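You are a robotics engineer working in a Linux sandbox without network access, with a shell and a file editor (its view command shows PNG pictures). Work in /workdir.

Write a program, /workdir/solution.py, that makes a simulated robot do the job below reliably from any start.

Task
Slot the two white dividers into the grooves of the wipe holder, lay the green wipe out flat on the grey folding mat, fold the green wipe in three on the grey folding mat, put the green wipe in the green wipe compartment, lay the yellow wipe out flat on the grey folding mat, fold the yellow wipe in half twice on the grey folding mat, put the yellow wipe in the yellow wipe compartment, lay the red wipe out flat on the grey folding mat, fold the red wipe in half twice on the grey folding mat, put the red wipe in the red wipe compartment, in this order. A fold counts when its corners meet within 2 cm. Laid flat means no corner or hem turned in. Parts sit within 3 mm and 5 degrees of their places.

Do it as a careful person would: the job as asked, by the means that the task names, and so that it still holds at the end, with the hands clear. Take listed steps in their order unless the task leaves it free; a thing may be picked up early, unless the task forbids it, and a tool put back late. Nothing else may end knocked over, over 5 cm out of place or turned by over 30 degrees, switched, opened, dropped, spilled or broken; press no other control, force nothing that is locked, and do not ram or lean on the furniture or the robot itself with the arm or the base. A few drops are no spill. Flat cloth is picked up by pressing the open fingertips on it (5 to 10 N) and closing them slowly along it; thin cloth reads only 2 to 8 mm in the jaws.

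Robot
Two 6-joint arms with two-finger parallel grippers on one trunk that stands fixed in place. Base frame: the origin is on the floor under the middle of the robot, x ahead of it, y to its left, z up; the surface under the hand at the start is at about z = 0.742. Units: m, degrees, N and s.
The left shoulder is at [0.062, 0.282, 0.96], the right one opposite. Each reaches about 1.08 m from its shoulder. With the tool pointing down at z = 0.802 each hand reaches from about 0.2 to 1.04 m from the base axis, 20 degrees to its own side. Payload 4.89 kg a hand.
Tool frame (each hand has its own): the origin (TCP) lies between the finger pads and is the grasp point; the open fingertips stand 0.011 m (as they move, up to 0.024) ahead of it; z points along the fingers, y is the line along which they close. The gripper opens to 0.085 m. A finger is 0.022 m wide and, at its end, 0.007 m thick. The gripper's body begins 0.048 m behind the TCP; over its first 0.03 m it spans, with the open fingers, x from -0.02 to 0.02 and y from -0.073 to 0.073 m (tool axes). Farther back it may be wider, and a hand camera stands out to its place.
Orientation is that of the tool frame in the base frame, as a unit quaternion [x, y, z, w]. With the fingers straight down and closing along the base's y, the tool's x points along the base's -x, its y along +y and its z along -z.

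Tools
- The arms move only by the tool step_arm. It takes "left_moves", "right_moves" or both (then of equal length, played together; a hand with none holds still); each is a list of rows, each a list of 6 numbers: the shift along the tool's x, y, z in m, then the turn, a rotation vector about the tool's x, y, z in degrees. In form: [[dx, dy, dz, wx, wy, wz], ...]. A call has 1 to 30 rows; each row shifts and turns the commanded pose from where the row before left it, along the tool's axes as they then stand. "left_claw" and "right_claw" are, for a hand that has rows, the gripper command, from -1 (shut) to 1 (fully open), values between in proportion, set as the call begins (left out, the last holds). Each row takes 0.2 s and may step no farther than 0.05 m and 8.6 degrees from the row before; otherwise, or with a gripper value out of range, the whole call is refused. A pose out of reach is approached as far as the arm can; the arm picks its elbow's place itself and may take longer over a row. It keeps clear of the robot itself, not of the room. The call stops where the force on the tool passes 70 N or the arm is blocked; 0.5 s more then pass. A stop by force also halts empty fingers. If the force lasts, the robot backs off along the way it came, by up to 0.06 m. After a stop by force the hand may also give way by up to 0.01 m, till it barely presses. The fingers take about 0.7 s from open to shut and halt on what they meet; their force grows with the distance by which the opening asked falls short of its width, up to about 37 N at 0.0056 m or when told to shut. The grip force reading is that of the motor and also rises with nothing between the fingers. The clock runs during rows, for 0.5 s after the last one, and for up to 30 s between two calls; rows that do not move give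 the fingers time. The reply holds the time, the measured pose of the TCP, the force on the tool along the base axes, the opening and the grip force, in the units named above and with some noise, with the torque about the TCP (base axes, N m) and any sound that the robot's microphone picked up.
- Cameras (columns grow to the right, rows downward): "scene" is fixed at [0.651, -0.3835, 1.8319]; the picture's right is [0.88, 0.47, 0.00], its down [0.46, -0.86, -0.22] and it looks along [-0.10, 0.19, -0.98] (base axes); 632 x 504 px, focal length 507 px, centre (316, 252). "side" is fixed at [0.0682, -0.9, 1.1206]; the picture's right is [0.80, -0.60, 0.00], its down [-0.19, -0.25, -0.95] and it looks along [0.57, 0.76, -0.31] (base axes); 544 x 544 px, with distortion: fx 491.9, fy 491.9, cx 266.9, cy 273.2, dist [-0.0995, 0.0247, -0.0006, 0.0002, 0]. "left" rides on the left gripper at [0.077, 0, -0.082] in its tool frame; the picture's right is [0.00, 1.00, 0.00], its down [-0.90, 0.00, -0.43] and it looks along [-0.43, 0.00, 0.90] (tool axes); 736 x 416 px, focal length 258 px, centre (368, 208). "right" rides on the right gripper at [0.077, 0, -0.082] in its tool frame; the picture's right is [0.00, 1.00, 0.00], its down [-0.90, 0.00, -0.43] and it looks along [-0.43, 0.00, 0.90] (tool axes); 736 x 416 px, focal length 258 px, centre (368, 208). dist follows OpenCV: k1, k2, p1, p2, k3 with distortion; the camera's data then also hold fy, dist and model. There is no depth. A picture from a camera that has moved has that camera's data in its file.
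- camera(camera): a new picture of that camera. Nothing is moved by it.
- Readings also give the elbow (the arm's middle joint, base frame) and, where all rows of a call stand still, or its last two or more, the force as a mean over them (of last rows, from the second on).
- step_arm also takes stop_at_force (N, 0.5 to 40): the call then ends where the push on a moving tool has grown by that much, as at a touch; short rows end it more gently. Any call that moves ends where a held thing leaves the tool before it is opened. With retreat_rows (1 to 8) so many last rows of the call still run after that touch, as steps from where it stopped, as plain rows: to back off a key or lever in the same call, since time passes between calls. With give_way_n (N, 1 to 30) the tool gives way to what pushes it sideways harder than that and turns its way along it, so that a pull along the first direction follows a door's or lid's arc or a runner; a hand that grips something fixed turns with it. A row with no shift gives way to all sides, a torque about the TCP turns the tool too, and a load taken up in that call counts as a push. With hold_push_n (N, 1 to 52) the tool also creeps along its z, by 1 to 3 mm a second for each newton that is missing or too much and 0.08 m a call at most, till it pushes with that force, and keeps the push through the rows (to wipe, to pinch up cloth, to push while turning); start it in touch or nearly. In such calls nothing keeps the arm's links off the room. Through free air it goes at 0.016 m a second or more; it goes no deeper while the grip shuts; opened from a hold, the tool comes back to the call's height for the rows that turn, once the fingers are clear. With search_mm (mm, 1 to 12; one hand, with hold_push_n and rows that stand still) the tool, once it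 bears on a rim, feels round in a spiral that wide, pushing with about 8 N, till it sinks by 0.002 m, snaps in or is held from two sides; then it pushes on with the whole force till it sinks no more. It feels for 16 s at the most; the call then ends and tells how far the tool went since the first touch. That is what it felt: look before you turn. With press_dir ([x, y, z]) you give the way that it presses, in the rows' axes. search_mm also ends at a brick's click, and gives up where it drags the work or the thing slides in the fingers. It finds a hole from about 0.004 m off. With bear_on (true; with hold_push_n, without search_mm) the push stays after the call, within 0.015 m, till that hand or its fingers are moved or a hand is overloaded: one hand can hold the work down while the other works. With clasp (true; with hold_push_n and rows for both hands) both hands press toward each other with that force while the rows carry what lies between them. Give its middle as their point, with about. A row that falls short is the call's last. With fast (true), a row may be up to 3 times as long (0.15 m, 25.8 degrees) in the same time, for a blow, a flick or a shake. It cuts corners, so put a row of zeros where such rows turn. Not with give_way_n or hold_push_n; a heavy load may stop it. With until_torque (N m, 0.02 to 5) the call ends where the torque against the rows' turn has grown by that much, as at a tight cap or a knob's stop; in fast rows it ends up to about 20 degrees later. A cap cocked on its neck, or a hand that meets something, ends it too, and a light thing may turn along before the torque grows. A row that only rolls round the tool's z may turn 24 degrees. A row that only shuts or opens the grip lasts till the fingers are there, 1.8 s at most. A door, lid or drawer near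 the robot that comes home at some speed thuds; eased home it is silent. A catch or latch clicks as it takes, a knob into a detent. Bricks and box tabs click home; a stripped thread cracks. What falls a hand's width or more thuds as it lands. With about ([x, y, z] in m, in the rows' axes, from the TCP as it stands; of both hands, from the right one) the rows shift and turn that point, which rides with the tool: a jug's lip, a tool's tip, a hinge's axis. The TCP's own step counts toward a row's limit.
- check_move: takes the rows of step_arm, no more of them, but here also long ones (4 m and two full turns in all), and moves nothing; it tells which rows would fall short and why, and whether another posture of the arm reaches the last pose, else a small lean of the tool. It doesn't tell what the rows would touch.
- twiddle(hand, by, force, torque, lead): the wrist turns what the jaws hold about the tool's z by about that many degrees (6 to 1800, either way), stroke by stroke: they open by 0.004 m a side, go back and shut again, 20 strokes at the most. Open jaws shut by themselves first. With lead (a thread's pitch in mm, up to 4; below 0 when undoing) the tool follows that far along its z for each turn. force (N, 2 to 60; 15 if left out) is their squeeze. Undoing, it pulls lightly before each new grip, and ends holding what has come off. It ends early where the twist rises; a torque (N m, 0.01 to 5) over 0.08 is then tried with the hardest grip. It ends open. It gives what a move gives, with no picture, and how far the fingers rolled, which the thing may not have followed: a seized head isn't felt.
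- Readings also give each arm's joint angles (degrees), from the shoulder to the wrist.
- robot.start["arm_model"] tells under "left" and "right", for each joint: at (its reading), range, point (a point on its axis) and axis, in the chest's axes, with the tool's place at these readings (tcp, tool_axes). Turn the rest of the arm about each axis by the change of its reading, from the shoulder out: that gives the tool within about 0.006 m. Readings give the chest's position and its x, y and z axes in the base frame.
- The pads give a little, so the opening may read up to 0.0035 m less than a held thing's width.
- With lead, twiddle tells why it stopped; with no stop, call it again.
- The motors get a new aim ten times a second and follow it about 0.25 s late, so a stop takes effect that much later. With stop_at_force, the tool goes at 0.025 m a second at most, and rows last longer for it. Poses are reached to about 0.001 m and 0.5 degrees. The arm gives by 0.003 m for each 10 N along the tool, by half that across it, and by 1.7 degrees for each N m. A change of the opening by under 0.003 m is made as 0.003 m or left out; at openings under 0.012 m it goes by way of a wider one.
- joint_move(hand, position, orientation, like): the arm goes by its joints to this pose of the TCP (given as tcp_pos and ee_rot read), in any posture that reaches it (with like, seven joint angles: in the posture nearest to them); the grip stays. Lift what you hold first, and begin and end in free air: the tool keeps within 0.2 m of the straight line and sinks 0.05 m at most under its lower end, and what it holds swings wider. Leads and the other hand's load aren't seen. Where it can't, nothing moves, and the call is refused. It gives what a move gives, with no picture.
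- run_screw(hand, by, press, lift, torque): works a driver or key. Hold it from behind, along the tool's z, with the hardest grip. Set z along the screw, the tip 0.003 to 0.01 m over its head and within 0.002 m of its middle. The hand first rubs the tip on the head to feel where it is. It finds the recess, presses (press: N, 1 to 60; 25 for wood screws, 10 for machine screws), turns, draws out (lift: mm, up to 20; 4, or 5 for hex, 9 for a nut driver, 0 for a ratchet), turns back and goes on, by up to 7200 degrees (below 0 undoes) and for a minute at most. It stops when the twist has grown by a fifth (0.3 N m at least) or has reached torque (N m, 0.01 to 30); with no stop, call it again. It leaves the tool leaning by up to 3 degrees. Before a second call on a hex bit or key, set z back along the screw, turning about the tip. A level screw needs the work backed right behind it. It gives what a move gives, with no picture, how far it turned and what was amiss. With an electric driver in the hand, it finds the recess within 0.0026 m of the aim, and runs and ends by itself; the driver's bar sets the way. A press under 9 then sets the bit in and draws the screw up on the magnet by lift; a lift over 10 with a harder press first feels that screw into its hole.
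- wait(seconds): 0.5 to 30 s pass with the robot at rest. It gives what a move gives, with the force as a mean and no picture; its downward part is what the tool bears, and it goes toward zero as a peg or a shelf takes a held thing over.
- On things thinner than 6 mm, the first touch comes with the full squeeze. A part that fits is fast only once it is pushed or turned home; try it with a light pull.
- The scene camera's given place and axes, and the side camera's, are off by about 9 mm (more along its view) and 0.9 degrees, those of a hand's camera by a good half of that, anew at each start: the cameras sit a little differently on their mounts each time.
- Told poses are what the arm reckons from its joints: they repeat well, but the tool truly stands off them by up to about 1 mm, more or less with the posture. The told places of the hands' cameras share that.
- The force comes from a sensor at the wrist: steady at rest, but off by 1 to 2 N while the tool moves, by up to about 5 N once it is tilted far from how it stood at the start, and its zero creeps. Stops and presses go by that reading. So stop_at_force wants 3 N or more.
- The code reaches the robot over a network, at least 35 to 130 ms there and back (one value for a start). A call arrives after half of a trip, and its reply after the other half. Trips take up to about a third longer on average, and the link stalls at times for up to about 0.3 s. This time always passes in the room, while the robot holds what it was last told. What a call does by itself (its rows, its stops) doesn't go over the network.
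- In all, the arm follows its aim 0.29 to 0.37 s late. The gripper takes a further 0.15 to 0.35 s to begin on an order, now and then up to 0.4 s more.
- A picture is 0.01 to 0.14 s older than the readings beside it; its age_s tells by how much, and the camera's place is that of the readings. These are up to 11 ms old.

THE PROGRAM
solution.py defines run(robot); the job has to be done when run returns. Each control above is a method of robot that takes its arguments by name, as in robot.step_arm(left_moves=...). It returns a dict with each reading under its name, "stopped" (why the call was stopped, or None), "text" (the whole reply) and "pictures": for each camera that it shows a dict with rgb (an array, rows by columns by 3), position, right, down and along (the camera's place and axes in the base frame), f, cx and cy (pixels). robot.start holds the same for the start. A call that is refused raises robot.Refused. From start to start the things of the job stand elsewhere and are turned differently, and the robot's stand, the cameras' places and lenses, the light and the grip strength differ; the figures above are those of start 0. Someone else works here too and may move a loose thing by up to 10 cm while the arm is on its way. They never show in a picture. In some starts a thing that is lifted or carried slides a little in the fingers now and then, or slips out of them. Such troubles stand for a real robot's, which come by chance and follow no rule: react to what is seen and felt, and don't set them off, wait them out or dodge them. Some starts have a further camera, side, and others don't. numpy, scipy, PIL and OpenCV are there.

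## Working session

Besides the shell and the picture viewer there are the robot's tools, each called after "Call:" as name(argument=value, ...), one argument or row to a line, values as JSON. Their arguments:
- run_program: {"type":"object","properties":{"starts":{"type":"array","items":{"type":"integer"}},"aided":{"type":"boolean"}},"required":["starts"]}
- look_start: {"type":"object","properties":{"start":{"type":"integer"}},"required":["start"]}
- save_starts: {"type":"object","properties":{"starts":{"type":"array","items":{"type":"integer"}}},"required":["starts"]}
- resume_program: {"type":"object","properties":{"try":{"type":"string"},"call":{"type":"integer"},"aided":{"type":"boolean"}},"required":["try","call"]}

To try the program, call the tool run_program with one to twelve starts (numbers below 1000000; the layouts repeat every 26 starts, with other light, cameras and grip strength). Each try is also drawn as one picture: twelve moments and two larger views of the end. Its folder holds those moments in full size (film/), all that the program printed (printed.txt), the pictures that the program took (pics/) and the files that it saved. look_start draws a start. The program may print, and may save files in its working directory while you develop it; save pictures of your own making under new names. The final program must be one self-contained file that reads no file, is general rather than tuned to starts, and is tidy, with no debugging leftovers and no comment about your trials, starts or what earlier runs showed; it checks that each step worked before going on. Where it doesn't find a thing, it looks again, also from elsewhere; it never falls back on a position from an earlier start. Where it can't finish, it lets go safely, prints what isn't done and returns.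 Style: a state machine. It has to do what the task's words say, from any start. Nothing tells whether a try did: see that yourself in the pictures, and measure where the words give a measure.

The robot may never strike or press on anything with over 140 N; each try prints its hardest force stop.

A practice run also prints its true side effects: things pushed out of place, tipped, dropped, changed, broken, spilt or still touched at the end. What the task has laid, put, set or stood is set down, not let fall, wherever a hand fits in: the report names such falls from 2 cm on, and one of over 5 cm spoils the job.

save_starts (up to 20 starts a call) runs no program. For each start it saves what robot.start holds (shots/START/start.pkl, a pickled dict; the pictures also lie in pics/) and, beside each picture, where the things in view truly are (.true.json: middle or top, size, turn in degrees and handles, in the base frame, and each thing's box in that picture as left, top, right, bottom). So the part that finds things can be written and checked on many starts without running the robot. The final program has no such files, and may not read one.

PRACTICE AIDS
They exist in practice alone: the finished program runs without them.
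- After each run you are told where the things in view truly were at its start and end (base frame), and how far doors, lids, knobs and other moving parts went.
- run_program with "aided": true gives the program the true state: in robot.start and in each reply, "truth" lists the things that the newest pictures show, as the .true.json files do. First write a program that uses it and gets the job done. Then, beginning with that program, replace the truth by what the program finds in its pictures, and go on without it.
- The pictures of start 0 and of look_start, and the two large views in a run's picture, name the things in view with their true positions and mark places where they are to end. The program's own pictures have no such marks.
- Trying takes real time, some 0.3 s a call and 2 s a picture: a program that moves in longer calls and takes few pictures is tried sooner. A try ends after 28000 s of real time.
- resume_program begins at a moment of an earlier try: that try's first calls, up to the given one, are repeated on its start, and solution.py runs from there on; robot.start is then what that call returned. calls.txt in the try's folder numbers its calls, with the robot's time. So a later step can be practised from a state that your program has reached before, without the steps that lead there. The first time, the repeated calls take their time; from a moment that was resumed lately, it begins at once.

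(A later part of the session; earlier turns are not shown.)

```bash
cd /workdir; cat src/e_cell.py src/f_dividers.py src/g_shape.py
```

```text
# ---------------------------------------------------------------- the work cell

TRAVEL_Z = 0.90             # a TCP at this height clears everything on the table


class Cell:
    """The arms and the cameras, with what is known of the holder and the mat."""

    def __init__(self, robot):
        self.robot = robot
        self.arms = Arms(robot)
        self.errors = {name: np.zeros(7) for name in ("scene", *HANDS)}
        self.gains = {name: np.ones(3) for name in self.errors}
        self.holder = self.mat = None

    def look(self, camera):
        reply = self.robot.camera(camera=camera)
        picture = dict(reply["pictures"][camera])
        picture["rgb"] = np.asarray(picture["rgb"], np.float32) * self.gains[camera].astype(np.float32)
        if camera in HANDS:
            picture["opening"] = self.arms.opening(camera)
        view = View(camera, picture, self.errors[camera])
        dbg_look(self, view, reply)  #DBG
        return view

    def travel(self, goals, opening=FULL_OPENING):
        """Takes empty hands to their goals, by way of a height that is clear."""
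        arms = self.arms
        low = {h: arms.aim[h].raised(max(0.0, TRAVEL_Z - 0.04 - arms.aim[h].pos[2])) for h in goals}
        if any(dist(low[h].pos, arms.aim[h].pos) > 0.02 for h in goals):
            arms.move({h: arms.within_reach(h, low[h]) for h in goals}, step=0.1, fast=True)
        paths = {}
        for h, goal in goals.items():
            over = [p.at_height(max(p.pos[2], TRAVEL_Z)) for p in (arms.aim[h], goal)]
            paths[h] = [arms.within_reach(h, p) for p in over] + [goal]
        for _ in range(2):
            arms.move(paths, step=0.13, opening=opening, fast=True)
            if all(dist(arms.measured(h).pos, goals[h].pos) < 0.008 for h in goals):
                return
            paths = goals
        raise StepFailed("a hand did not get to its place")

    def parked(self, hand):
        """A pose beside the mat, out of the other hand's way."""
        middle = self.mat.origin if self.mat else (0.55, 0.0)
        return Pose(np.array([0.48, middle[1] + SIDE[hand] * 0.42, 1.05]))

    def viewpoint(self, hand, target, height, yaw=0.0, z=MAT_Z):
        """The pose whose camera, `height` above the target, has it in the middle of its clear field."""
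        shift = 0.077 - 0.19 * height
        pose = Pose(at(np.asarray(target)[:2] + shift * toward(yaw), z + height - 0.082), yaw)
        return self.arms.within_reach(hand, pose)

    def look_at(self, hand, target, height, yaw=0.0):
        """A picture from above the target, with the other hand out of the way."""
        self.travel({hand: self.viewpoint(hand, target, height, yaw), OTHER[hand]: self.parked(OTHER[hand])})
        return self.look(hand)

    def survey(self):
        """Finds the holder and the mat, and calibrates the cameras on their edges."""
        self.travel({h: self.parked(h) for h in HANDS})
        views = self._first_sight()
        holder, mat = self.holder, self.mat
        rounds = [(mat.origin, 0.45, 0.0, holder.place((-0.03, 0.0)), 0.36, 0.0),
                  (mat.place((0.0, -0.08)), 0.30, -80.0, holder.place((-0.01, -0.08)), 0.24, -90.0),
                  (mat.place((-0.04, 0.06)), 0.26, 60.0, holder.place((-0.01, -0.02)), 0.22, 90.0)]
        for left_target, left_height, left_yaw, right_target, right_height, right_yaw in rounds:
            self.travel({"left": self.viewpoint("left", left_target, left_height, left_yaw),
                         "right": self.viewpoint("right", right_target, right_height, right_yaw)})
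            views += [self.look(h) for h in HANDS]
        holder = find_holder(views[-5]) or holder
        mat = find_mat(views[-6]) or mat
        sightings = []
        for view in views:
            guesses = (self.holder, self.mat) if view.name == "scene" else (holder, mat)
            for marks, guess in zip((HOLDER_MARKS, MAT_MARKS), guesses):
                _, pixels, found = marks.trace(view, guess)
                if found.sum() >= 12:
                    sightings.append((view, marks, pixels, found))
        holder, mat, errors, misfit = adjust(sightings, holder, mat)
        log('survey', holder, mat, {k: (v * 1000).round(1).tolist() for k, v in errors.items()}, misfit, [(v.name[0], int(f.sum())) for v, _, _, f in sightings])  #DBG
        if misfit > 0.001 or not set(HANDS) <= set(errors):
            raise StepFailed("the pictures of the holder and the mat do not agree")
        self.holder, self.mat = holder, mat
        self.errors.update(errors)
        for name in self.gains:
            self._balance([v.with_error(self.errors[name]) for v in views if v.name == name])

    def _first_sight(self):
        """A rough idea of the holder and the mat: from the scene camera, else from the hands'."""
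        views = [self.look("scene")]
        self.holder, self.mat = find_holder(views[0]), find_mat(views[0])
        if self.holder and self.mat:
            return views
        for hand, y in (("right", -0.35), ("right", -0.1), ("left", 0.1), ("left", 0.35)):
            view = self.look_at(hand, (0.6, y), 0.5)
            self.holder, self.mat = self.holder or find_holder(view), self.mat or find_mat(view)
            if self.holder and self.mat:
                return []
        raise StepFailed("the holder or the mat was not found")

    def _balance(self, views):
        """Takes out a camera's colour cast, with the grey mat as the reference."""
        tops = [TopView(view, self.mat.origin, 0.15, cell=0.005) for view in views]
        grey = np.concatenate([top.rgb[top.seen] for top in tops] or [np.zeros((0, 3))])
        if len(grey) > 200:
            grey = np.median(grey, axis=0)
            self.gains[views[0].name] *= grey.mean() / grey * MAT_TINT


# ---------------------------------------------------------------- dividers

DIVIDER_LENGTH, DIVIDER_THICKNESS, DIVIDER_HEIGHT = 0.164, 0.004, 0.056
RACKED_TOP = 0.808
SEATED_TOP = 0.800
GRIP_DEPTH = 0.028          # fingertips below the divider's top edge
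SLOTS = (0.086, -0.086)     # their middles along the line of the grooves


def whiteness(rgb):
    """High on white, low on wood, on black and on coloured things."""
    return 2 * rgb.min(axis=-1) - rgb.max(axis=-1)


def find_dividers(view, holder):
    """Frames (x along the length) of the top edges of the dividers that stand outside the holder."""
    top = whole_table(view, RACKED_TOP, 0.0015)
    ground = view.on_plane(view.project(top.grid), MAT_Z)
    wood = colour_mask(top.rgb, "wood", 0.3) & top.seen
    if not wood.any():
        return []
    on_table = filled(cv2.convexHull(np.argwhere(opened(wood, 3))[:, ::-1])[:, 0], wood.shape)
    tray = Frame(holder.place(HOLDER_MIDDLE), holder.turn)
    rim = view.on_plane(view.project(top.grid), RIM_Z)
    hidden = [np.all(np.abs(tray.local(p)) < np.add(HOLDER_HALF, 0.003), axis=-1) for p in (ground, rim)]
    level = 0.62 * np.median(top.rgb.max(axis=2)[wood])
    white = (whiteness(top.rgb) > level) & top.seen & on_table & ~hidden[0] & ~hidden[1]
    frames = []
    for outline in outlines(closed(white, 1)):
        corners = top.to_table(cv2.boxPoints(cv2.minAreaRect(outline)))
        along, across = sorted((corners[1] - corners[0], corners[2] - corners[1]), key=np.linalg.norm, reverse=True)
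        if 0.85 < np.linalg.norm(along) / DIVIDER_LENGTH < 1.25 and np.linalg.norm(across) < 0.04:
            middle = corners.mean(axis=0)
            away = unit(across) * np.sign(across @ (middle - view.position[:2]))
            middle = middle + away * max(0.0, np.linalg.norm(across) - DIVIDER_THICKNESS) / 2
            frames.append(Frame(middle, wrap(heading(along) - 90, 180) + 90))
    return frames


def trace_divider(view, frame, z):
    """The top edge of a divider, exactly, from a picture taken straight above it; or None."""
    image = whiteness(view.rgb)
    along = np.linspace(-0.065, 0.065, 27)
    for reach in (0.008, 0.003):
        sides = []
        for sign in (-1, 1):
            points = frame.place(np.c_[along, np.full_like(along, sign * DIVIDER_THICKNESS / 2)])
            inward = np.tile(frame.direction((0.0, -sign)), (len(along), 1))
            pixels, found = find_edges(view, image, points, inward, z, reach, 25)
            sides.append((frame.local(view.on_plane(pixels, z)), found))
        found = sides[0][1] & sides[1][1]
        if found.sum() < 12:
            return None
        slope, offset = np.polyfit(*((sides[0][0] + sides[1][0])[found] / 2).T, 1)
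        frame = Frame(frame.place((0.0, offset)), frame.turn + np.degrees(slope))
    ends = np.array([(-1.0, 0.0), (1.0, 0.0)])
    pixels, found = find_edges(view, image, frame.place(ends * DIVIDER_LENGTH / 2), frame.direction(-ends), z, 0.014, 25)
    ends = view.on_plane(pixels, z)[:, :2]
    log('trace_divider', frame, found, dist(*ends))  #DBG
    if not found.all() or abs(dist(*ends) - DIVIDER_LENGTH) > 0.01:
        return None
    return Frame(ends.mean(axis=0), frame.turn)


class Dividers:
    """Takes dividers from their rack and slots them into the holder, with the right hand."""
    HAND = "right"
    OPENING = 0.026

    def __init__(self, cell):
        self.cell, self.arms = cell, cell.arms
        self.taken_from = None

    def slot(self, index):
        return Frame(self.cell.holder.place((0.0, SLOTS[index])), self.cell.holder.turn + 90)

    def look_down_on(self, frame, z):
        """A picture from straight above the length of a divider."""
        pose = Pose(at(frame.place((0.008, 0.0)), z + 0.135), frame.turn)
        self.cell.travel({self.HAND: self.arms.within_reach(self.HAND, pose, level=True)})
        return self.cell.look(self.HAND)

    def locate(self):
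        """The nearest divider that still stands in the rack."""
        cell, holder = self.cell, self.cell.holder
        for camera, target in (("right", (0.2, 0.0)), ("scene", None), ("right", (0.1, 0.25)), ("right", (0.0, -0.1))):
            pose = cell.parked("right") if target is None else cell.viewpoint("right", holder.place(target), 0.33, 90.0)
            cell.travel({"right": pose, "left": cell.parked("left")})
            frames = find_dividers(cell.look(camera), holder)
            log('dividers', frames)  #DBG
            for frame in sorted(frames, key=lambda f: dist(f.origin, holder.origin)):
                exact = trace_divider(self.look_down_on(frame, RACKED_TOP), frame, RACKED_TOP)
                if exact:
                    return exact
        raise StepFailed("no standing divider was found")

    def holding(self):
        return 0.001 < self.arms.opening(self.HAND) < 0.008

    def carry(self, path, **options):
        stopped = self.arms.move({self.HAND: path}, **options)
        log('DIV', self.arms.opening(self.HAND), [(t['centre'], t['yaw'], t['tilt']) for t in self.arms.reading.get('truth') or [] if t['name'] == 'white divider'])  #DBG
        if not self.holding():
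            raise StepFailed("the divider slipped from the fingers")
        return stopped

    def pick(self, frame):
        hand, arms = self.HAND, self.arms
        grasp = Pose.with_tip(at(frame.origin, RACKED_TOP - GRIP_DEPTH), frame.turn)
        self.cell.travel({hand: grasp.raised(0.045)}, opening=self.OPENING)
        if arms.move({hand: grasp}, stop_at_force=8):
            raise StepFailed("the fingers met something above the divider")
        arms.grip([hand], 0.0)
        self.taken_from = grasp
        self.carry(grasp.raised(0.052), step=0.015)

    def offset_in_hand(self):
        """How far the held divider's middle is from the fingers along its length, told by its visible end."""
        here, view = self.arms.measured(self.HAND), self.cell.look(self.HAND)
        frame, z = Frame(here.pos[:2], here.yaw), here.tip[2] + GRIP_DEPTH
        end, inward = frame.place([(-DIVIDER_LENGTH / 2, 0.0)]), frame.direction([(1.0, 0.0)])
        pixels, found = find_edges(view, whiteness(view.rgb), end, inward, z, 0.014, 15)
        offset = frame.local(view.on_plane(pixels, z))[0, 0] + DIVIDER_LENGTH / 2
        log('OFFSET', round(1000 * offset, 1), found)  #DBG
        return offset if found[0] else 0.0

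    def insert(self, index):
        hand, arms, slot = self.HAND, self.arms, self.slot(index)
        seated = Pose.with_tip(at(slot.origin, SEATED_TOP - GRIP_DEPTH), slot.turn)
        self.carry([seated.shifted(at(slot.direction((0.0, -0.03)), 0.062)), seated.raised(0.055)], step=0.03, ease=2)
        for aside in (0.0, 0.0015, -0.0015):
            aim = seated.shifted(at(slot.direction((-self.offset_in_hand(), aside)), 0.0))
            self.carry(aim.raised(0.050))
            self.carry(aim.raised(-0.004), stop_at_force=8)
            if arms.aim[hand].pos[2] < seated.pos[2] + 0.02:
                arms.grip([hand], None, rest=3, hold_push_n=15)
                arms.grip([hand], self.OPENING)
                arms.move({hand: aim.raised(0.06)})
                return
            self.carry(aim.raised(0.055))
        raise StepFailed("the divider does not enter its grooves")

    def is_seated(self, index):
        """Looks whether a divider stands in the slot, then presses both its ends home and feels their height."""
        hand, arms, slot = self.HAND, self.arms, self.slot(index)
        found = trace_divider(self.look_down_on(slot, SEATED_TOP), slot, SEATED_TOP)
        log('seated', found and slot.local(found.origin), TRUTH.get('white divider'))  #DBG
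        if not found or abs(slot.local(found.origin)[1]) > 0.003 or abs(wrap(found.turn - slot.turn)) > 2.5:
            return False
        heights = []
        for along in (-0.055, 0.055):
            top = Pose.with_tip(at(slot.place((along, FINGER / 2)), SEATED_TOP), slot.turn)
            arms.move({hand: top.raised(0.03)}, opening=0.0)
            arms.move({hand: top.raised(-0.004)}, stop_at_force=12)
            heights.append(arms.measured(hand).tip[2])
            arms.move({hand: top.raised(0.03)})
        log('HEIGHTS', np.round(heights, 4))  #DBG
        return max(heights) < SEATED_TOP + 0.003

    def let_go(self):
        """Frees the hand after a mishap. A divider that it still holds goes back where it was taken."""
        hand, arms = self.HAND, self.arms
        if self.holding():
            arms.move({hand: [arms.aim[hand].at_height(self.taken_from.pos[2] + 0.055), self.taken_from.raised(0.052)]}, step=0.03)
            arms.move({hand: self.taken_from.raised(-0.002)}, stop_at_force=8)
        if arms.opening(hand) < self.OPENING:
            arms.grip([hand], self.OPENING)

# ---------------------------------------------------------------- the outline of a wipe

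WIPE_SIDE = 0.275


@dataclass
class Corner:
    """A point of an outline where two straight stretches meet."""
    point: np.ndarray
    edges: tuple            # unit vectors along the two stretches, away from the point
    lengths: tuple          # how far each of them stays straight
    angle: float
    blunt: float            # how far the outline stays behind the point


def line_through(points):
    middle = points.mean(axis=0)
    along = np.linalg.svd(points - middle, full_matrices=False)[2][0]
    return middle, along * np.sign(along @ (points[-1] - points[0]))


def meeting(first, second):
    (p, u), (q, v) = first, second
    return p + u * cross(q - p, v) / cross(u, v)


class Shape:
    """The outline of a wipe on the table, anticlockwise, with a point every millimetre."""

    def __init__(self, outline):
        outline = ndimage.gaussian_filter1d(np.asarray(outline, float), 1.5, axis=0, mode="wrap")
        if cv2.contourArea(outline.astype(np.float32), oriented=True) < 0:
            outline = outline[::-1]
        loop = np.vstack([outline, outline[:1]])
        run = np.r_[0.0, np.cumsum(np.linalg.norm(np.diff(loop, axis=0), axis=1))]
        steps = np.arange(0.0, run[-1], 0.001)
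        self.points = np.c_[np.interp(steps, run, loop[:, 0]), np.interp(steps, run, loop[:, 1])]
        self._millimetres = (1000 * self.points).astype(np.float32)
        moments = cv2.moments(self._millimetres)
        self.area = moments["m00"] * 1e-6
        self.middle = np.array([moments["m10"], moments["m01"]]) / moments["m00"] / 1000

    def depth(self, point):
        """How far the point is inside the outline; below zero it is outside."""
        return cv2.pointPolygonTest(self._millimetres, tuple(1000.0 * np.asarray(point[:2])), True) / 1000

    def stretch(self, index, first, last):
        """The points from `first` to `last` millimetres on from a point; negative counts backward."""
        way = 1 if last >= first else -1
        return self.points[(index + np.arange(first, last + way, way)) % len(self.points)]

    def inward(self, index, span=12):
        ends = self.stretch(index, -span, span)
        return perp(unit(ends[-1] - ends[0]))

    def corners(self):
        before = self.points - np.roll(self.points, 20, axis=0)
        after = np.roll(self.points, -20, axis=0) - self.points
        bend = np.degrees(np.arctan2(cross(before.T, after.T), (before * after).sum(axis=1)))
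        peaks = np.flatnonzero((bend > 35) & (bend == ndimage.maximum_filter1d(bend, 41, mode="wrap")))
        corners = []
        for index in peaks:
            lines = [line_through(self.stretch(index, 10 * way, 50 * way)) for way in (1, -1)]
            angle = np.degrees(np.arccos(np.clip(lines[0][1] @ lines[1][1], -1, 1)))
            if 25 < angle < 140:
                point = meeting(*lines)
                reaches = [self._straight(index, way, point) for way in (1, -1)]
                corners.append(Corner(point, tuple(line[1] for line in lines), tuple(reaches), angle, -self.depth(point)))
        return corners

    def frame_corners(self):
        """The corners, anticlockwise, of the quadrilateral that the middle parts of four sides make."""
        corners = cv2.boxPoints(cv2.minAreaRect(self._millimetres)) / 1000.0
        if cross(corners[1] - corners[0], corners[2] - corners[1]) < 0:
            corners = corners[::-1]
        for band in (0.03, 0.012):
            lines = []
            for a, b in zip(corners, np.roll(corners, -1, axis=0)):
                along, aside = (self.points - a) @ unit(b - a) / dist(a, b), cross(unit(b - a), (self.points - a).T)
                chosen = np.flatnonzero((np.abs(along - 0.5) < 0.36) & (np.abs(aside) < band))
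                lines.append(line_through(self.points[chosen]) if len(chosen) > 20 else (a, unit(b - a)))
            corners = np.array([meeting(lines[k - 1], lines[k]) for k in range(4)])
        return corners

    def _straight(self, index, way, start):
        length = 0.0
        for last in range(30, 300, 5):
            points = self.stretch(index, 8 * way, last * way)
            sway = cross(unit(points[-1] - start), (points - start).T)
            if np.abs(sway).max() > 0.004 + 0.02 * last / 1000:
                break
            length = dist(points[-1], start)
        return length


def wipe_mask(top, colour):
    smooth = cv2.GaussianBlur(top.rgb, (0, 0), 0.001 / top.cell)
    return colour_mask(smooth, colour, {"green": 0.2, "yellow": 0.36, "red": 0.3}[colour]) & top.seen


def wipe_shape(view, colour, holder, near, half=0.36, z=MAT_Z):
    """The outline of a wipe, and whether all of it is in view; or (None, False)."""
    top = TopView(view, near, half, z, cell=CELL if half < 0.4 else 2 * CELL)
    speck = 0.0021 / top.cell
    mask = opened(closed(opened(wipe_mask(top, colour), speck), 2 * speck), speck)
    label = top.covered_by(Frame(holder.place(LABELS[colour]), holder.turn), np.add(LABEL_HALF, 0.012))
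    for outline in outlines(mask)[:3]:
        if (filled(outline, mask.shape) & ~label).sum() * top.cell ** 2 > 0.003:
            border = grown(~np.pad(top.seen, 1), 3)[1:-1, 1:-1]
            cut = border[outline[:, 1].astype(int), outline[:, 0].astype(int)].mean()
            return Shape(top.to_table(outline)), cut < 0.01
    return None, False


def has_moved(view, colour, shape):
    """Whether a close picture shows bare ground where the wipe was."""
    top = TopView(view, shape.middle, 0.25, cell=0.003)
    inside = ~grown(~filled(top.to_pixels(shape.points), top.seen.shape), 5) & ~grown(~top.seen, 6)
    inside &= np.linalg.norm(top.grid[..., :2] - view.position[:2], axis=-1) < 0.16
    bare = inside & ~wipe_mask(top, colour)
    log('moved?', int(inside.sum()), int(bare.sum()))  #DBG
    return bare.sum() > max(60, 0.15 * inside.sum())
```

```bash
cd /workdir; cat src/i_flat.py; cat dev/e23.py dev/e26.py; grep -n "def lift_in" -A28 old/src_v4/h_cloth.py; cat dev/one.py dev/full.py dev/plan.py dev/restore.py
```

```text
# ---------------------------------------------------------------- laying a wipe out flat

KEEP_OUT_MIDDLE, KEEP_OUT_HALF = (0.035, 0.0), (0.215, 0.176)       # the holder with the dividers' rack


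class Sheet:
    """A wipe's outline, compared with the quadrilateral that its sides make."""

    def __init__(self, shape):
        self.shape, self.corners = shape, shape.frame_corners()
        following = np.roll(self.corners, -1, axis=0)
        self.sides = np.linalg.norm(following - self.corners, axis=1)
        self.middle = self.corners.mean(axis=0)
        self.missing = np.array([-shape.depth(c) for c in self.corners])
        self.dents = np.array([max(-shape.depth(a + t * (b - a)) for t in np.linspace(0.15, 0.85, 15))
                               for a, b in zip(self.corners, following)])
        diagonals = np.linalg.norm(self.corners[:2] - self.corners[2:], axis=1)
        self.skew = abs(diagonals[0] - diagonals[1])

    def is_open(self):
        return self.sides.min() > 0.85 * WIPE_SIDE and np.ptp(self.sides) < 0.025 and self.dents.max() < 0.015

    def is_flat(self):
        return (self.is_open() and np.ptp(self.sides) < 0.014 and self.skew < 0.02
                and self.dents.max() < 0.007 and self.missing.max() < 0.010)

    def is_square_to(self, frame):
        return abs(wrap(heading(self.corners[1] - self.corners[0]) - frame.turn, 90)) < 12

    def size_in(self, frame):
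        """The lengths of the right and the left side, and those of the near and the far side."""
        near_right, far_right, far_left, near_left = self.in_frame(frame)
        return np.array([(dist(near_right, far_right), dist(near_left, far_left)),
                         (dist(near_right, near_left), dist(far_right, far_left))])

    def in_frame(self, frame):
        """The corners in the order near right, far right, far left, near left."""
        first = np.argmin(frame.local(self.corners).sum(axis=1))
        return np.roll(self.corners, -first, axis=0)


def squareness(corner):
    """From 0 to 1: how much a corner of the outline looks like one of the wipe's own."""
    angle = np.exp(-0.5 * ((corner.angle - 90) / 9) ** 2)
    sharp = np.exp(-0.5 * (max(0.0, corner.blunt - 0.004) / 0.005) ** 2)
    return float(angle * sharp * np.interp(min(corner.lengths), (0.0, 0.05), (0.3, 1.0)))


@dataclass(frozen=True)
class Hold:
    """A place on the outline where a hand may pinch; `along` is the way of the edge there."""
    point: np.ndarray
    inward: np.ndarray
    along: np.ndarray


def edge_hold(shape, index):
    return Hold(shape.points[index], shape.inward(index), perp(shape.inward(index)))


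def corner_hold(corner, side, distance=None):
    along = corner.edges[side]
    return Hold(corner.point + (P['hold'] if distance is None else distance) * along, perp(along) * (1, -1)[side], along)


def pair_grips(first, second, mat):
    """Shares two holds out to the hands, so that spreading turns the wipe over where it can."""
    options = []
    for left, right in ((first, second), (second, first)):
        line = wrap(heading(left.point - right.point) - mat.turn - 90)
        turned_over = sum(np.sign(cross(hold.inward, left.point - right.point)) for hold in (left, right))
        options.append((abs(line) - 12 * turned_over, left, right, line))
    _, left, right, line = min(options, key=lambda option: option[0])
    lean, grips = spreading_lean(dist(left.point, right.point)), {}
    for h, hold in (("left", left), ("right", right)):
        facing = mat.turn + line - 90 * SIDE[h]
        grips[h] = Grip(hold.point, hold.inward, facing + wrap(heading(hold.along) - facing, 180), lean=lean)
    return grips


def spreading_choices(shape, mat):
    """Pairs of holds by which the wipe may be spread, each with a score."""
    corners = [c for c in shape.corners() if squareness(c) > 0.15]
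    for k, a in enumerate(corners):
        for b in corners[:k]:
            way, apart = unit(b.point - a.point), dist(a.point, b.point)
            if apart < WIPE_SIDE + 0.025:
                sides = [int(np.argmax([edge @ w for edge in c.edges])) for c, w in ((a, way), (b, -way))]
                facing = min(a.edges[sides[0]] @ way, -b.edges[sides[1]] @ way)
                score = squareness(a) * squareness(b) * np.interp(facing, (-0.3, 0.9), (0.4, 1.0))
                yield score * (1.0 if sides[0] != sides[1] else 0.7), corner_hold(a, sides[0]), corner_hold(b, sides[1])
        for side, length in enumerate(a.lengths):
            length = min(length, WIPE_SIDE)
            yield (0.45 * squareness(a) * length / WIPE_SIDE, corner_hold(a, side),
                   corner_hold(a, side, length - 0.025))
        for index in range(0, len(shape.points), 15):
            hold = edge_hold(shape, index)
            way, apart = unit(hold.point - a.point), dist(hold.point, a.point)
            side = int(np.argmax([edge @ way for edge in a.edges]))
            if apart < WIPE_SIDE and abs(hold.along @ way) > 0.5 and shape.depth(hold.point + BITE * hold.inward) > 0.008:
                yield 0.1 * squareness(a) * apart / WIPE_SIDE, corner_hold(a, side), hold


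def hanging_choices(shape):
    """Holds by which one hand may take up the wipe: score, hold and the layers to reckon with."""
    for corner in shape.corners():
        if corner.angle > 60 and corner.blunt < 0.012:
            for side, length in enumerate(corner.lengths):
                yield (0.4 + squareness(corner)) * np.interp(length, (0.0, 0.1), (0.7, 1.0)), corner_hold(corner, side, 0.03), 2
    for index in range(0, len(shape.points), 20):
        hold = edge_hold(shape, index)
        outlying = dist(hold.point, shape.middle) / WIPE_SIDE
        if shape.depth(hold.point + BITE * hold.inward) > 0.008:
            yield 0.4 * outlying, hold, 2
        for depth in (0.04, 0.07):
            middle = hold.point + depth * hold.inward
            if shape.depth(middle) > 0.025:
                for way in (hold.inward, hold.along):
                    yield 0.1 * outlying / (1 + 20 * depth), Hold(middle - BITE / 2 * way, way, perp(way)), 0


class Flattener:
    """Lays a crumpled wipe out on the mat, by hanging it from one hand or spreading it between two."""

    def __init__(self, cell, cloth, colour):
        self.cell, self.cloth, self.colour = cell, cloth, colour
        self.chance = np.random.default_rng(0)
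        self.missed = []        # where pinches failed since the wipe was last lifted
        self.areas = []         # of the outlines from which it was spread

    def is_stuck(self, shape):
        """Spreading does not open a wipe whose layers come up together."""
        return len(self.areas) >= 3 and max(*self.areas[-2:], shape.area) < 1.1 * self.areas[-3]

    def placed(self, hand, grip):
        """The grip, set on the ground under it; None where the hand does not fit or reach."""
        holder, middle = self.cell.holder, grip.edge + 0.4 * BITE * grip.inward
        across = Frame(middle, heading(grip.inward))
        hand_corners = holder.local(across.place(rectangle((0.0, 0.0), (0.052, 0.024))))
        if self.cell.mat.local(across.place(rectangle((0.0, 0.0), (0.027, 0.011))))[:, 0].min() < -MAT_HALF[0] - 0.018:
            return None
        if (np.abs(hand_corners - KEEP_OUT_MIDDLE) - KEEP_OUT_HALF).max(axis=1).min() > 0.0:
            return self.cloth.fitted(hand, grip)
        for colour, half in COMPARTMENT_HALF.items():
            if np.all(np.abs(hand_corners - LABELS[colour]) < half):
                return self.cloth.fitted(hand, replace(grip, ground=FLOOR_Z))
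        return None

    def best(self, choices):
        """The best choice of grips that the hands can make; chance keeps it from going round in circles."""
        def worth(choice):
            score, grips = choice
            misses = sum(dist(grip.edge, place) < 0.025 for grip in grips.values() for place in self.missed)
            return score * self.chance.uniform(0.85, 1.15) * 0.4 ** misses

        for score, grips in sorted(choices, key=worth, reverse=True):
            grips = {h: self.placed(h, grip) for h, grip in grips.items()}
            if all(grips.values()):
                log('CHOICE', round(score, 2), [(h[0], self.cell.mat.local(g.edge).round(3), round(g.yaw), g.layers) for h, g in grips.items()])  #DBG
                return grips
        return None

    def take(self, grips, shape):
        self.missed += [grip.edge for grip in grips.values()]
        self.cloth.pinch(grips, self.colour, shape)
        self.missed = []

    def spreading_grips(self, shape):
        choices = []
        for score, first, second in spreading_choices(shape, self.cell.mat):
            if dist(first.point, second.point) > 0.11:
                grips = pair_grips(first, second, self.cell.mat)
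                line = grips["left"].edge - grips["right"].edge
                turned_over = sum(np.sign(cross(grip.inward, line)) for grip in grips.values())
                choices.append((score * (0.8 + 0.1 * turned_over), grips))
        return self.best(choices)

    def spread(self, shape, grips):
        self.take(grips, shape)
        self.areas.append(shape.area)
        self.cloth.spread()

    def draw_out(self, shape):
        choices, top_layer_only = [], self.is_stuck(shape)
        for score, hold, layers in hanging_choices(shape):
            for hand in HANDS:
                azimuth = heading(hold.point - self.cell.arms.shoulder[hand][:2])
                grip = Grip(hold.point, hold.inward, azimuth + wrap(heading(hold.along) - azimuth, 180), layers)
                weight = 1.0 if SIDE[hand] * (self.cell.mat.local(hold.point)[1] + 0.1) > 0 else 0.3
                choices.append((score * weight * (0.01 if top_layer_only and layers else 1.0), {hand: grip}))
        grips = self.best(choices)
        if grips is None:
            raise StepFailed("no hand can get at the wipe")
        self.take(grips, shape)
        self.areas = []
        self.cloth.draw_out(*grips)

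    def stroke_corners(self, sheet):
        for corner, missing in zip(sheet.corners, sheet.missing):
            if missing > 0.007:
                way = unit(corner - sheet.middle)
                hand = "left" if self.cell.mat.local(corner)[1] > 0 else "right"
                self.cloth.stroke(hand, corner - (2 * missing + 0.035) * way, corner + 0.008 * way)
def arc(start, end, low, rise, first=0.0, last=np.pi, n=9):
    return [at((start + end) / 2 - np.cos(a) * (end - start) / 2, low + rise * dist(start, end) * np.sin(a)) for a in np.linspace(first, last, n)[1:]]
def zfold(robot, cell, cloth, colour, s, from_near, short, rise2, beyond):
    arms = cell.arms; f = Folder(cell, cloth, colour)
    grips, t1, _ = f.plan_across(s, from_near, 4 / 3, -short)
    _, t2, corners = f.plan_across(s, from_near, 2 / 3, -beyond)
    cloth.pinch(grips, colour, s.shape)
    paths = {}; ways = {}
    for h, g in grips.items():
        way = unit(t1[h] - g.edge); ways[h] = -way
        a, b, c = g.edge + BITE * way, t1[h] - BITE * way, t2[h] + BITE * way
        paths[h] = [[Pose.with_tip(p, g.yaw, g.lean * toward(g.yaw)) for p in part] for part in (arc(a, b, MAT_Z + 0.010, 0.375), arc(b, c, MAT_Z + 0.010, rise2, n=7))]
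    cloth.carry({h: p[0] for h, p in paths.items()}, step=0.028); st(cell, colour, 'first'); snap(robot, 'left', False)
    cloth.carry({h: p[1] for h, p in paths.items()}, step=0.02); st(cell, colour, 'second'); snap(robot, 'left', False)
    cloth.release(ways); st(cell, colour, 'released')
    cloth.iron(corners, ways, 3)
    s = see(cell, colour, 'after', 0.36); snap(robot, 'left', False)
    return s
def run(robot):
    cell = restore(robot, '025_start22'); arms = cell.arms; cloth = Cloth(cell); colour = P['colour'] = 'red'
    v = variant()
    s = see(cell, colour, 'before')
    zfold(robot, cell, cloth, colour, s, *[(False, 0.004, 0.375, 0.0), (True, 0.004, 0.375, 0.0)][v])
run = guarded(run)
def run(robot):
    cell = restore(robot, '025_start22'); arms = cell.arms; cloth = Cloth(cell); colour = P['colour'] = 'red'
    v = variant()
    nr, fr, fl, nl = pickle.load(open('/workdir/tmp/s040.pkl', 'rb'))
    if v == 0: log('PINCH out', (1000 * cell.mat.local(np.array([nr, fr, fl, nl]))).round().tolist())
    along = unit(fr - nr)
    bite, shift = [(0.060, -0.048), (0.042, -0.048), (0.051, -0.048)][v]
    grip = Grip((nr + fr) / 2 + shift * along, perp(along), heading(along), 4)
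    watch2(robot, cell, colour, 'right', grip, bite, 0.0012, np.linspace(bite + 0.005, 0.017, 6)[1:], 0.004, 9)
    out = []
    for k in range(3):
        if arms.opening('right') < 0.0055: break
        arms.grip(['right'], arms.opening('right') + 0.006); arms.grip(['right'], 0.0)
        out.append(arms.opening('right'))
    log('PINCH chew', out)
    place = drape2(robot, cell, cloth, colour, grip, 0.082 - bite, shift)
    cloth.release({'right': toward(place.turn)})
    finish_look(robot, cell, colour, place)
run = guarded(run)
212:    def lift_in(self, grips, targets):
213-        """Carries a strip level between both hands and sets it down on the holder's floor."""
214-        paths = {}
215-        for h, grip in grips.items():
216-            there = replace(grip, edge=targets[h], ground=FLOOR_Z + 0.002).pose(0.0)
217-            paths[h] = [self.arms.aim[h].at_height(SEATED_TOP + 0.08), there.at_height(SEATED_TOP + 0.08), there]
218-        self.carry({h: path[:2] for h, path in paths.items()}, step=0.03, ease=3)
219-        dbg_hang(self, 'right', 'high')  #DBG
220-        self.carry({h: path[2:] for h, path in paths.items()}, step=0.02, ease=2)
221-        dbg_hang(self, 'right', 'laid')  #DBG
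222-        self.release({h: -grip.inward for h, grip in grips.items()})
223-
224-    def release(self, outward):
225-        arms = self.arms
226-        arms.move({h: arms.aim[h].shifted(at(0.010 * way, 0.0)) for h, way in outward.items()}, opening=0.034, rest=1)
227-        arms.move({h: arms.within_reach(h, arms.aim[h].raised(0.08)) for h in outward}, step=0.02)
228-
229-    def let_go(self):
230-        """Frees the hands after a mishap. A wipe that hangs from a hand is laid on the mat first."""
231-        arms = self.arms
232-        holding = [h for h in HANDS if HELD < arms.opening(h) < 0.02 and arms.aim[h].tip[2] > MAT_Z + 0.03]
233-        for hand in HANDS:
234-            if hand not in holding[:1] and arms.opening(hand) < 0.03:
235-                arms.grip([hand], PINCH_OPENING)
236-        if holding:
237-            hand, other = holding[0], OTHER[holding[0]]
238-            arms.move({other: arms.within_reach(other, arms.aim[other].shifted((0.0, 0.06 * SIDE[other], 0.06)))})
239-            self.cell.travel({other: self.cell.parked(other)})
240-            self.draw_out(hand)

class OneJob(Job):
    def next_thing(self):
        self.slots = []
        P['colour'] = self.colours[0] if self.colours else None
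        return Job.next_thing(self)
def run(robot):
    k = start_number()
    P['redo'] = False; LIMITS[State.INSPECT_WIPE] = (14, State.INSPECT_WIPE)
    job = OneJob(robot)
    job.colours, extra = PLAN[k]
    P.update(extra)
    job.run()
run = guarded(run)
P['redo'] = False; P['looks'] = 16; LIMITS[State.INSPECT_WIPE] = (16, State.INSPECT_WIPE)
run = guarded(run)
PLAN = {10: (['green'], {}), 11: (['green'], {}), 13: (['green'], {}), 15: (['red'], {}), 16: (['yellow'], {}), 17: (['red'], {})}


def restore(robot, run_dir):
    import glob
    k = int(run_dir.split('start')[1]) % 26
    if 'arm_model' not in robot.start:
        s0 = pickle.load(open(f'/workdir/shots/{k}/start.pkl', 'rb'))
        robot.start['arm_model'] = s0['arm_model']
        robot.start.setdefault('chest position', s0['chest position'])
    cell = Cell(robot)
    for f in sorted(glob.glob(f'/workdir/runs/{run_dir}/look*.pkl')):
        d = pickle.load(open(f, 'rb'))
        if d['mat'] is None: continue
        cell.errors[d['name']], cell.gains[d['name']] = d['error'], d['gains']
        cell.mat, cell.holder = Frame(*d['mat']), Frame(*d['holder'])
    return cell
```

```bash
cd /workdir; cat dev/lab0.py dev/lab1.py; cat dev/e24.py dev/e25.py | head -90; sed -n '/def stow/,/def compartment/p' old/src_v4/j_fold.py; sed -n '/^class Grip/,/^class Cloth/p' old/src_v4/h_cloth.py; sed -n '/def pinch/,/def carry/p' old/src_v4/h_cloth.py
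```

```text
def st(cell, colour, tag):
    for t in cell.arms.reading.get('truth') or []:
        if t['name'].endswith('wipe'): TRUTH[t['name']] = t
    dbg_fold(cell, colour, tag)
def turn(cell, cloth, colour, grips, targets, lean, sweep):
    arms = cell.arms; opening = 0.021
    ways = {h: unit(targets[h] - grip.edge) for h, grip in grips.items()}
    cloth.carry({h: cloth.flap_path(grip, targets[h], lean) for h, grip in grips.items()}, step=0.025)
    st(cell, colour, 'held')
    if lean:
        arms.move({h: arms.aim[h].raised(opening / 2 * np.sin(np.radians(lean))) for h in grips}, opening=opening, rest=1)
        st(cell, colour, 'opened')
        arms.move({h: [arms.aim[h].shifted(at(ahead * ways[h], up)) for ahead, up in ((0.025, 0.012), (0.035, 0.06))] for h in grips}, step=0.015)
    else:
        arms.move({h: arms.aim[h] for h in grips}, opening=opening, rest=1)
        st(cell, colour, 'opened')
        paths = {}
        for h, g in grips.items():
            level = arms.aim[h].raised(MAT_Z + 2 * g.layers * PLY + sweep - arms.aim[h].tip[2])
            paths[h] = [level, level.shifted(at(0.05 * ways[h], 0)), level.shifted(at(0.05 * ways[h], 0.04))]
        arms.move(paths, step=0.012)
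    st(cell, colour, 'released')
    return ways
def iron(cell, colour, places, ways, yaws, layers):
    arms = cell.arms
    def pose(h, back, z): return arms.within_reach(h, Pose.with_tip(at(places[h] - back * ways[h], MAT_Z + layers * PLY + z), yaws[h]))
    arms.move({h: [pose(h, 0.04, 0.045), pose(h, 0.036, 0.016)] for h in places}, opening=0.0, step=0.02)
    arms.move({h: [pose(h, 0.02, 0.010), pose(h, 0.006, 0.002)] for h in places}, step=0.008, rest=1)
    st(cell, colour, 'ironing')
    arms.move({h: pose(h, 0.006, 0.05) for h in places}, step=0.025)
    st(cell, colour, 'ironed')
PINCH_PUSH = 7.0
def pinch_pose(edge, inward, yaw, opening, bite, drop, ground=MAT_Z):
    gap = max(opening, 0.006)
    slope = min(0.35, drop / (gap + FINGER))
    height = ground + slope * (gap / 2 + FINGER)
    pose = Pose.with_tip(at(edge + (bite - gap / 2) * inward, height), yaw, np.degrees(np.arcsin(slope)) * inward)
    return pose.shifted(tip_shortfall(opening) * pose.axes[:, 2])
def watch2(robot, cell, colour, hand, grip, bite, drop, stages, unload, push=7.0):
    arms = cell.arms; crop = (slice(150, 300), slice(288, 448))
    f = lambda o: pinch_pose(grip.edge, grip.inward, grip.yaw, o, bite, drop)
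    o = bite + 0.005; pose = f(o)
    cell.travel({hand: pose.raised(0.045), OTHER[hand]: cell.parked(OTHER[hand])}, opening=o)
    arms.move({hand: pose.raised(0.005)}, step=0.022)
    arms.grip([hand], None, rest=2, hold_push_n=push)
    out = []
    for opening in stages:
        lift = arms.aim[hand].pos[2] - pose.pos[2]
        out.append('%.1f/T%.2f' % (1000 * lift, np.array(arms.reading[hand + '_torque'])[:2] @ perp(grip.inward)))
        pose = f(opening)
        arms.move({hand: pose.raised(lift)}, opening=opening, rest=1, hold_push_n=push)
    snap(robot, hand, crop)
    log('PINCH stage', arms.opening(hand), out)
    st(cell, colour, 'gathered')
    if unload: arms.move({hand: arms.aim[hand].raised(unload)})
    arms.grip([hand], 0.0); snap(robot, hand, crop)
    log('PINCH', arms.opening(hand))
def drape2(robot, cell, cloth, colour, grip, end=0.045, aside=0.0):
    arms = cell.arms
    place = Frame(cell.holder.place(LABELS[colour]), cell.holder.turn)
    here = arms.aim['right'].tip; yaw = grip.yaw
    turn = wrap(place.turn - heading(-grip.inward))
    def pose(x, z): return Pose.with_tip(at(place.place((x, aside)), z), yaw + turn)
    cloth.carry({'right': [Pose.with_tip(at(here[:2] - 0.03 * grip.inward, MAT_Z + 0.08), yaw), Pose.with_tip(at(here[:2] - 0.06 * grip.inward, RIM_Z + 0.16), yaw), pose(-0.13, RIM_Z + 0.16)]}, step=0.035, ease=3)
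    dbg_hang(cloth, 'right', 'high %.4f' % arms.opening('right'))
    cloth.carry({'right': [pose(-0.13, RIM_Z + 0.08), pose(-0.06, RIM_Z + 0.07), pose(0.01, RIM_Z + 0.03), pose(end, FLOOR_Z + 0.010)]}, step=0.022, ease=2)
    dbg_hang(cloth, 'right', 'laid')
    return place
def finish_look(robot, cell, colour, place):
    st(cell, colour, 'stowed')
    cell.travel({'right': cell.viewpoint('right', place.origin, 0.30)}); snap(robot, 'right', (slice(80, 260), slice(272, 464)))
def run(robot):
    cell = restore(robot, '025_start22'); arms = cell.arms; cloth = Cloth(cell); colour = P['colour'] = 'red'
    v = variant(); global PINCH_PUSH
    s = see(cell, colour, 'before')
    nr, fr, fl, nl = s.in_frame(cell.mat)
    along = unit(fr - nr); grip = Grip((nr + fr) / 2, perp(along), heading(along), 4)
    bite, drop, stages, unload = [(0.060, 0.002, (0.052, 0.040, 0.028, 0.017), 0.004), (0.050, 0.0035, (0.042, 0.030, 0.017), 0.004)][v]
    watch2(robot, cell, colour, 'right', grip, bite, drop, stages, unload)
    crop = (slice(150, 300), slice(288, 448))
    arms.wait(2.0); log('PINCH waited', arms.opening('right'), arms.force('right'))
    for dz in (0.004, 0.006, 0.01, 0.02, 0.04, 0.06):
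        arms.move({'right': arms.aim['right'].raised(dz)}, rest=2)
        log('PINCH up', round(1000 * (arms.aim['right'].tip[2] - MAT_Z)), arms.opening('right'), arms.force('right')); dbg_hang(cloth, 'right', '')
        if dz in (0.006, 0.02): snap(robot, 'right', crop)
    tip = arms.aim['right'].tip
    arms.move({'right': Pose.with_tip(tip + (0, 0, 0.05), 90.0)})
    cell.travel({'left': Pose.with_tip(tip + (-0.0, 0.13, 0.02), -90.0, (0.0, -50.0))}); snap(robot, 'left', (slice(30, 330), slice(208, 528)))
run = guarded(run)
def run(robot):
    cell = restore(robot, '025_start22'); arms = cell.arms; cloth = Cloth(cell); colour = P['colour'] = 'red'
    v = variant()
    nr, fr, fl, nl = pickle.load(open('/workdir/tmp/s040.pkl', 'rb')) if os.path.exists('/workdir/tmp/s040.pkl') else see(cell, colour, 'before').in_frame(cell.mat)
    pickle.dump((nr, fr, fl, nl), open('/workdir/tmp/s040.pkl', 'wb'))
    along = unit(fr - nr); grip = Grip((nr + fr) / 2, perp(along), heading(along), 4)
    bite = [0.060, 0.034, 0.056, 0.042][v]
    watch2(robot, cell, colour, 'right', grip, bite, 0.0012, np.linspace(bite + 0.005, 0.017, 6)[1:], 0.004, 9)
    crop = (slice(150, 300), slice(288, 448)); out = []
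    for k in range(4):
        if arms.opening('right') < 0.005: break
        arms.grip(['right'], arms.opening('right') + 0.006); arms.grip(['right'], 0.0)
        out.append((arms.opening('right'), round(arms.force('right')[2], 1)))
    log('PINCH chew', out); snap(robot, 'right', crop)
    here = arms.aim['right']
    arms.move({'right': [here.shifted(at(-0.03 * grip.inward, 0.07)), here.shifted(at(-0.06 * grip.inward, 0.17))]}, step=0.035, rest=2)
    dbg_hang(cloth, 'right', '%.4f' % arms.opening('right'))
run = guarded(run)
    def stow(self, sheet):
        """Takes up the wipe where all its layers hold together, and lays it in its compartment."""
        near_right, far_right, far_left, near_left = sheet.in_frame(self.cell.mat)
        if FOLDS[self.colour] is IN_THREE:
            ends = {"left": (near_left + far_left) / 2, "right": (near_right + far_right) / 2}
            leftward = unit(ends["left"] - ends["right"])
            grips = {h: Grip(ends[h], -SIDE[h] * leftward, heading(leftward) - 90, 3) for h in HANDS}
        else:
            along = unit(far_right - near_right)
            edge = (near_right + far_right) / 2 + (P['spine'] if self.hems_far else -P['spine']) * along
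            grips = {"right": Grip(edge, perp(along), heading(along), 4)}
        lying = Frame(sheet.middle, heading(far_right + far_left - near_right - near_left))
        stowed = self.compartment()
        self.cloth.pinch(grips, self.colour, sheet.shape)
        dbg_fold(self.cell, self.colour, 'pinched')  #DBG
        self.require_layers(grips)
        turn = wrap(stowed.turn - lying.turn)
        targets = {h: stowed.place(lying.local(g.edge)) for h, g in grips.items()}
        grips = {h: replace(g, inward=toward(heading(g.inward) + turn), yaw=g.yaw + turn) for h, g in grips.items()}
        if len(grips) == 2:
            self.cloth.lift_in(grips, targets)
        else:
            self.cloth.lay_in("right", grips["right"], targets["right"], sheet.size_in(self.cell.mat)[1].mean())

    def compartment(self):
class Grip:
    """A pinch across an edge of a wipe. The inner finger stays where it is set down on the cloth;
    the outer one runs along the ground and gathers all layers against it."""
    edge: np.ndarray
    inward: np.ndarray
    yaw: float
    layers: int = 1
    lean: float = 0.0       # about the closing line, the fingers pointing along the yaw
    ground: float = MAT_Z

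    def pose(self, opening):
        """The hand tilts more as it shuts, so that the outer finger stays down."""
        gap = max(opening, 0.006)
        slope = max((self.layers + 1) * PLY / (PINCH_OPENING + FINGER), (self.layers > 1) * P['drop'] * self.layers * PLY / (gap + FINGER))
        height = self.ground + slope * (gap / 2 + FINGER) + 0.011 * abs(np.sin(np.radians(self.lean)))
        lean = np.degrees(np.arcsin(slope)) * self.inward + self.lean * toward(self.yaw)
        pose = Pose.with_tip(at(self.edge + (BITE - gap / 2) * self.inward, height), self.yaw, lean)
        return pose.shifted(tip_shortfall(opening) * pose.axes[:, 2])


class Cloth:
    def pinch(self, grips, colour, shape):
        """Takes hold of the wipe, after a last look whether it still lies as `shape` has it."""
        arms = self.arms
        grips = {h: self.fitted(h, grip) or grip for h, grip in grips.items()}
        poses = {h: grip.pose(PINCH_OPENING) for h, grip in grips.items()}
        goals = {h: self.cell.parked(h) for h in HANDS} | {h: pose.raised(0.045) for h, pose in poses.items()}
        self.cell.travel(goals, opening=PINCH_OPENING)
        if has_moved(self.cell.look(next(iter(grips))), colour, shape):
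            raise StepFailed("the wipe has been moved")
        if arms.move({h: pose.raised(0.003) for h, pose in poses.items()}, step=0.022):
            raise StepFailed("a hand met something above the wipe")
        arms.grip(grips, None, rest=2, hold_push_n=PINCH_PUSH)
        thick = max(grip.layers for grip in grips.values()) > 2
        for opening in (0.031, 0.023, 0.016, 0.012, 0.0) if thick else (0.026, 0.013, 0.0):
            lift = {h: arms.aim[h].pos[2] - poses[h].pos[2] for h in grips}
            poses = {h: grip.pose(opening) for h, grip in grips.items()}
            arms.move({h: poses[h].raised(lift[h]) for h in grips}, opening=opening, rest=int(thick), hold_push_n=PINCH_PUSH)
        if max(arms.opening(h) for h in grips) > 0.003:
            arms.grip(grips, 0.0)
        log('PINCH', [(h[0], g.layers, round(g.lean), arms.opening(h)) for h, g in grips.items()])  #DBG
        if not self.holds(grips):
            raise StepFailed("the pinch did not catch the wipe")

    def carry(self, paths, **options):
```

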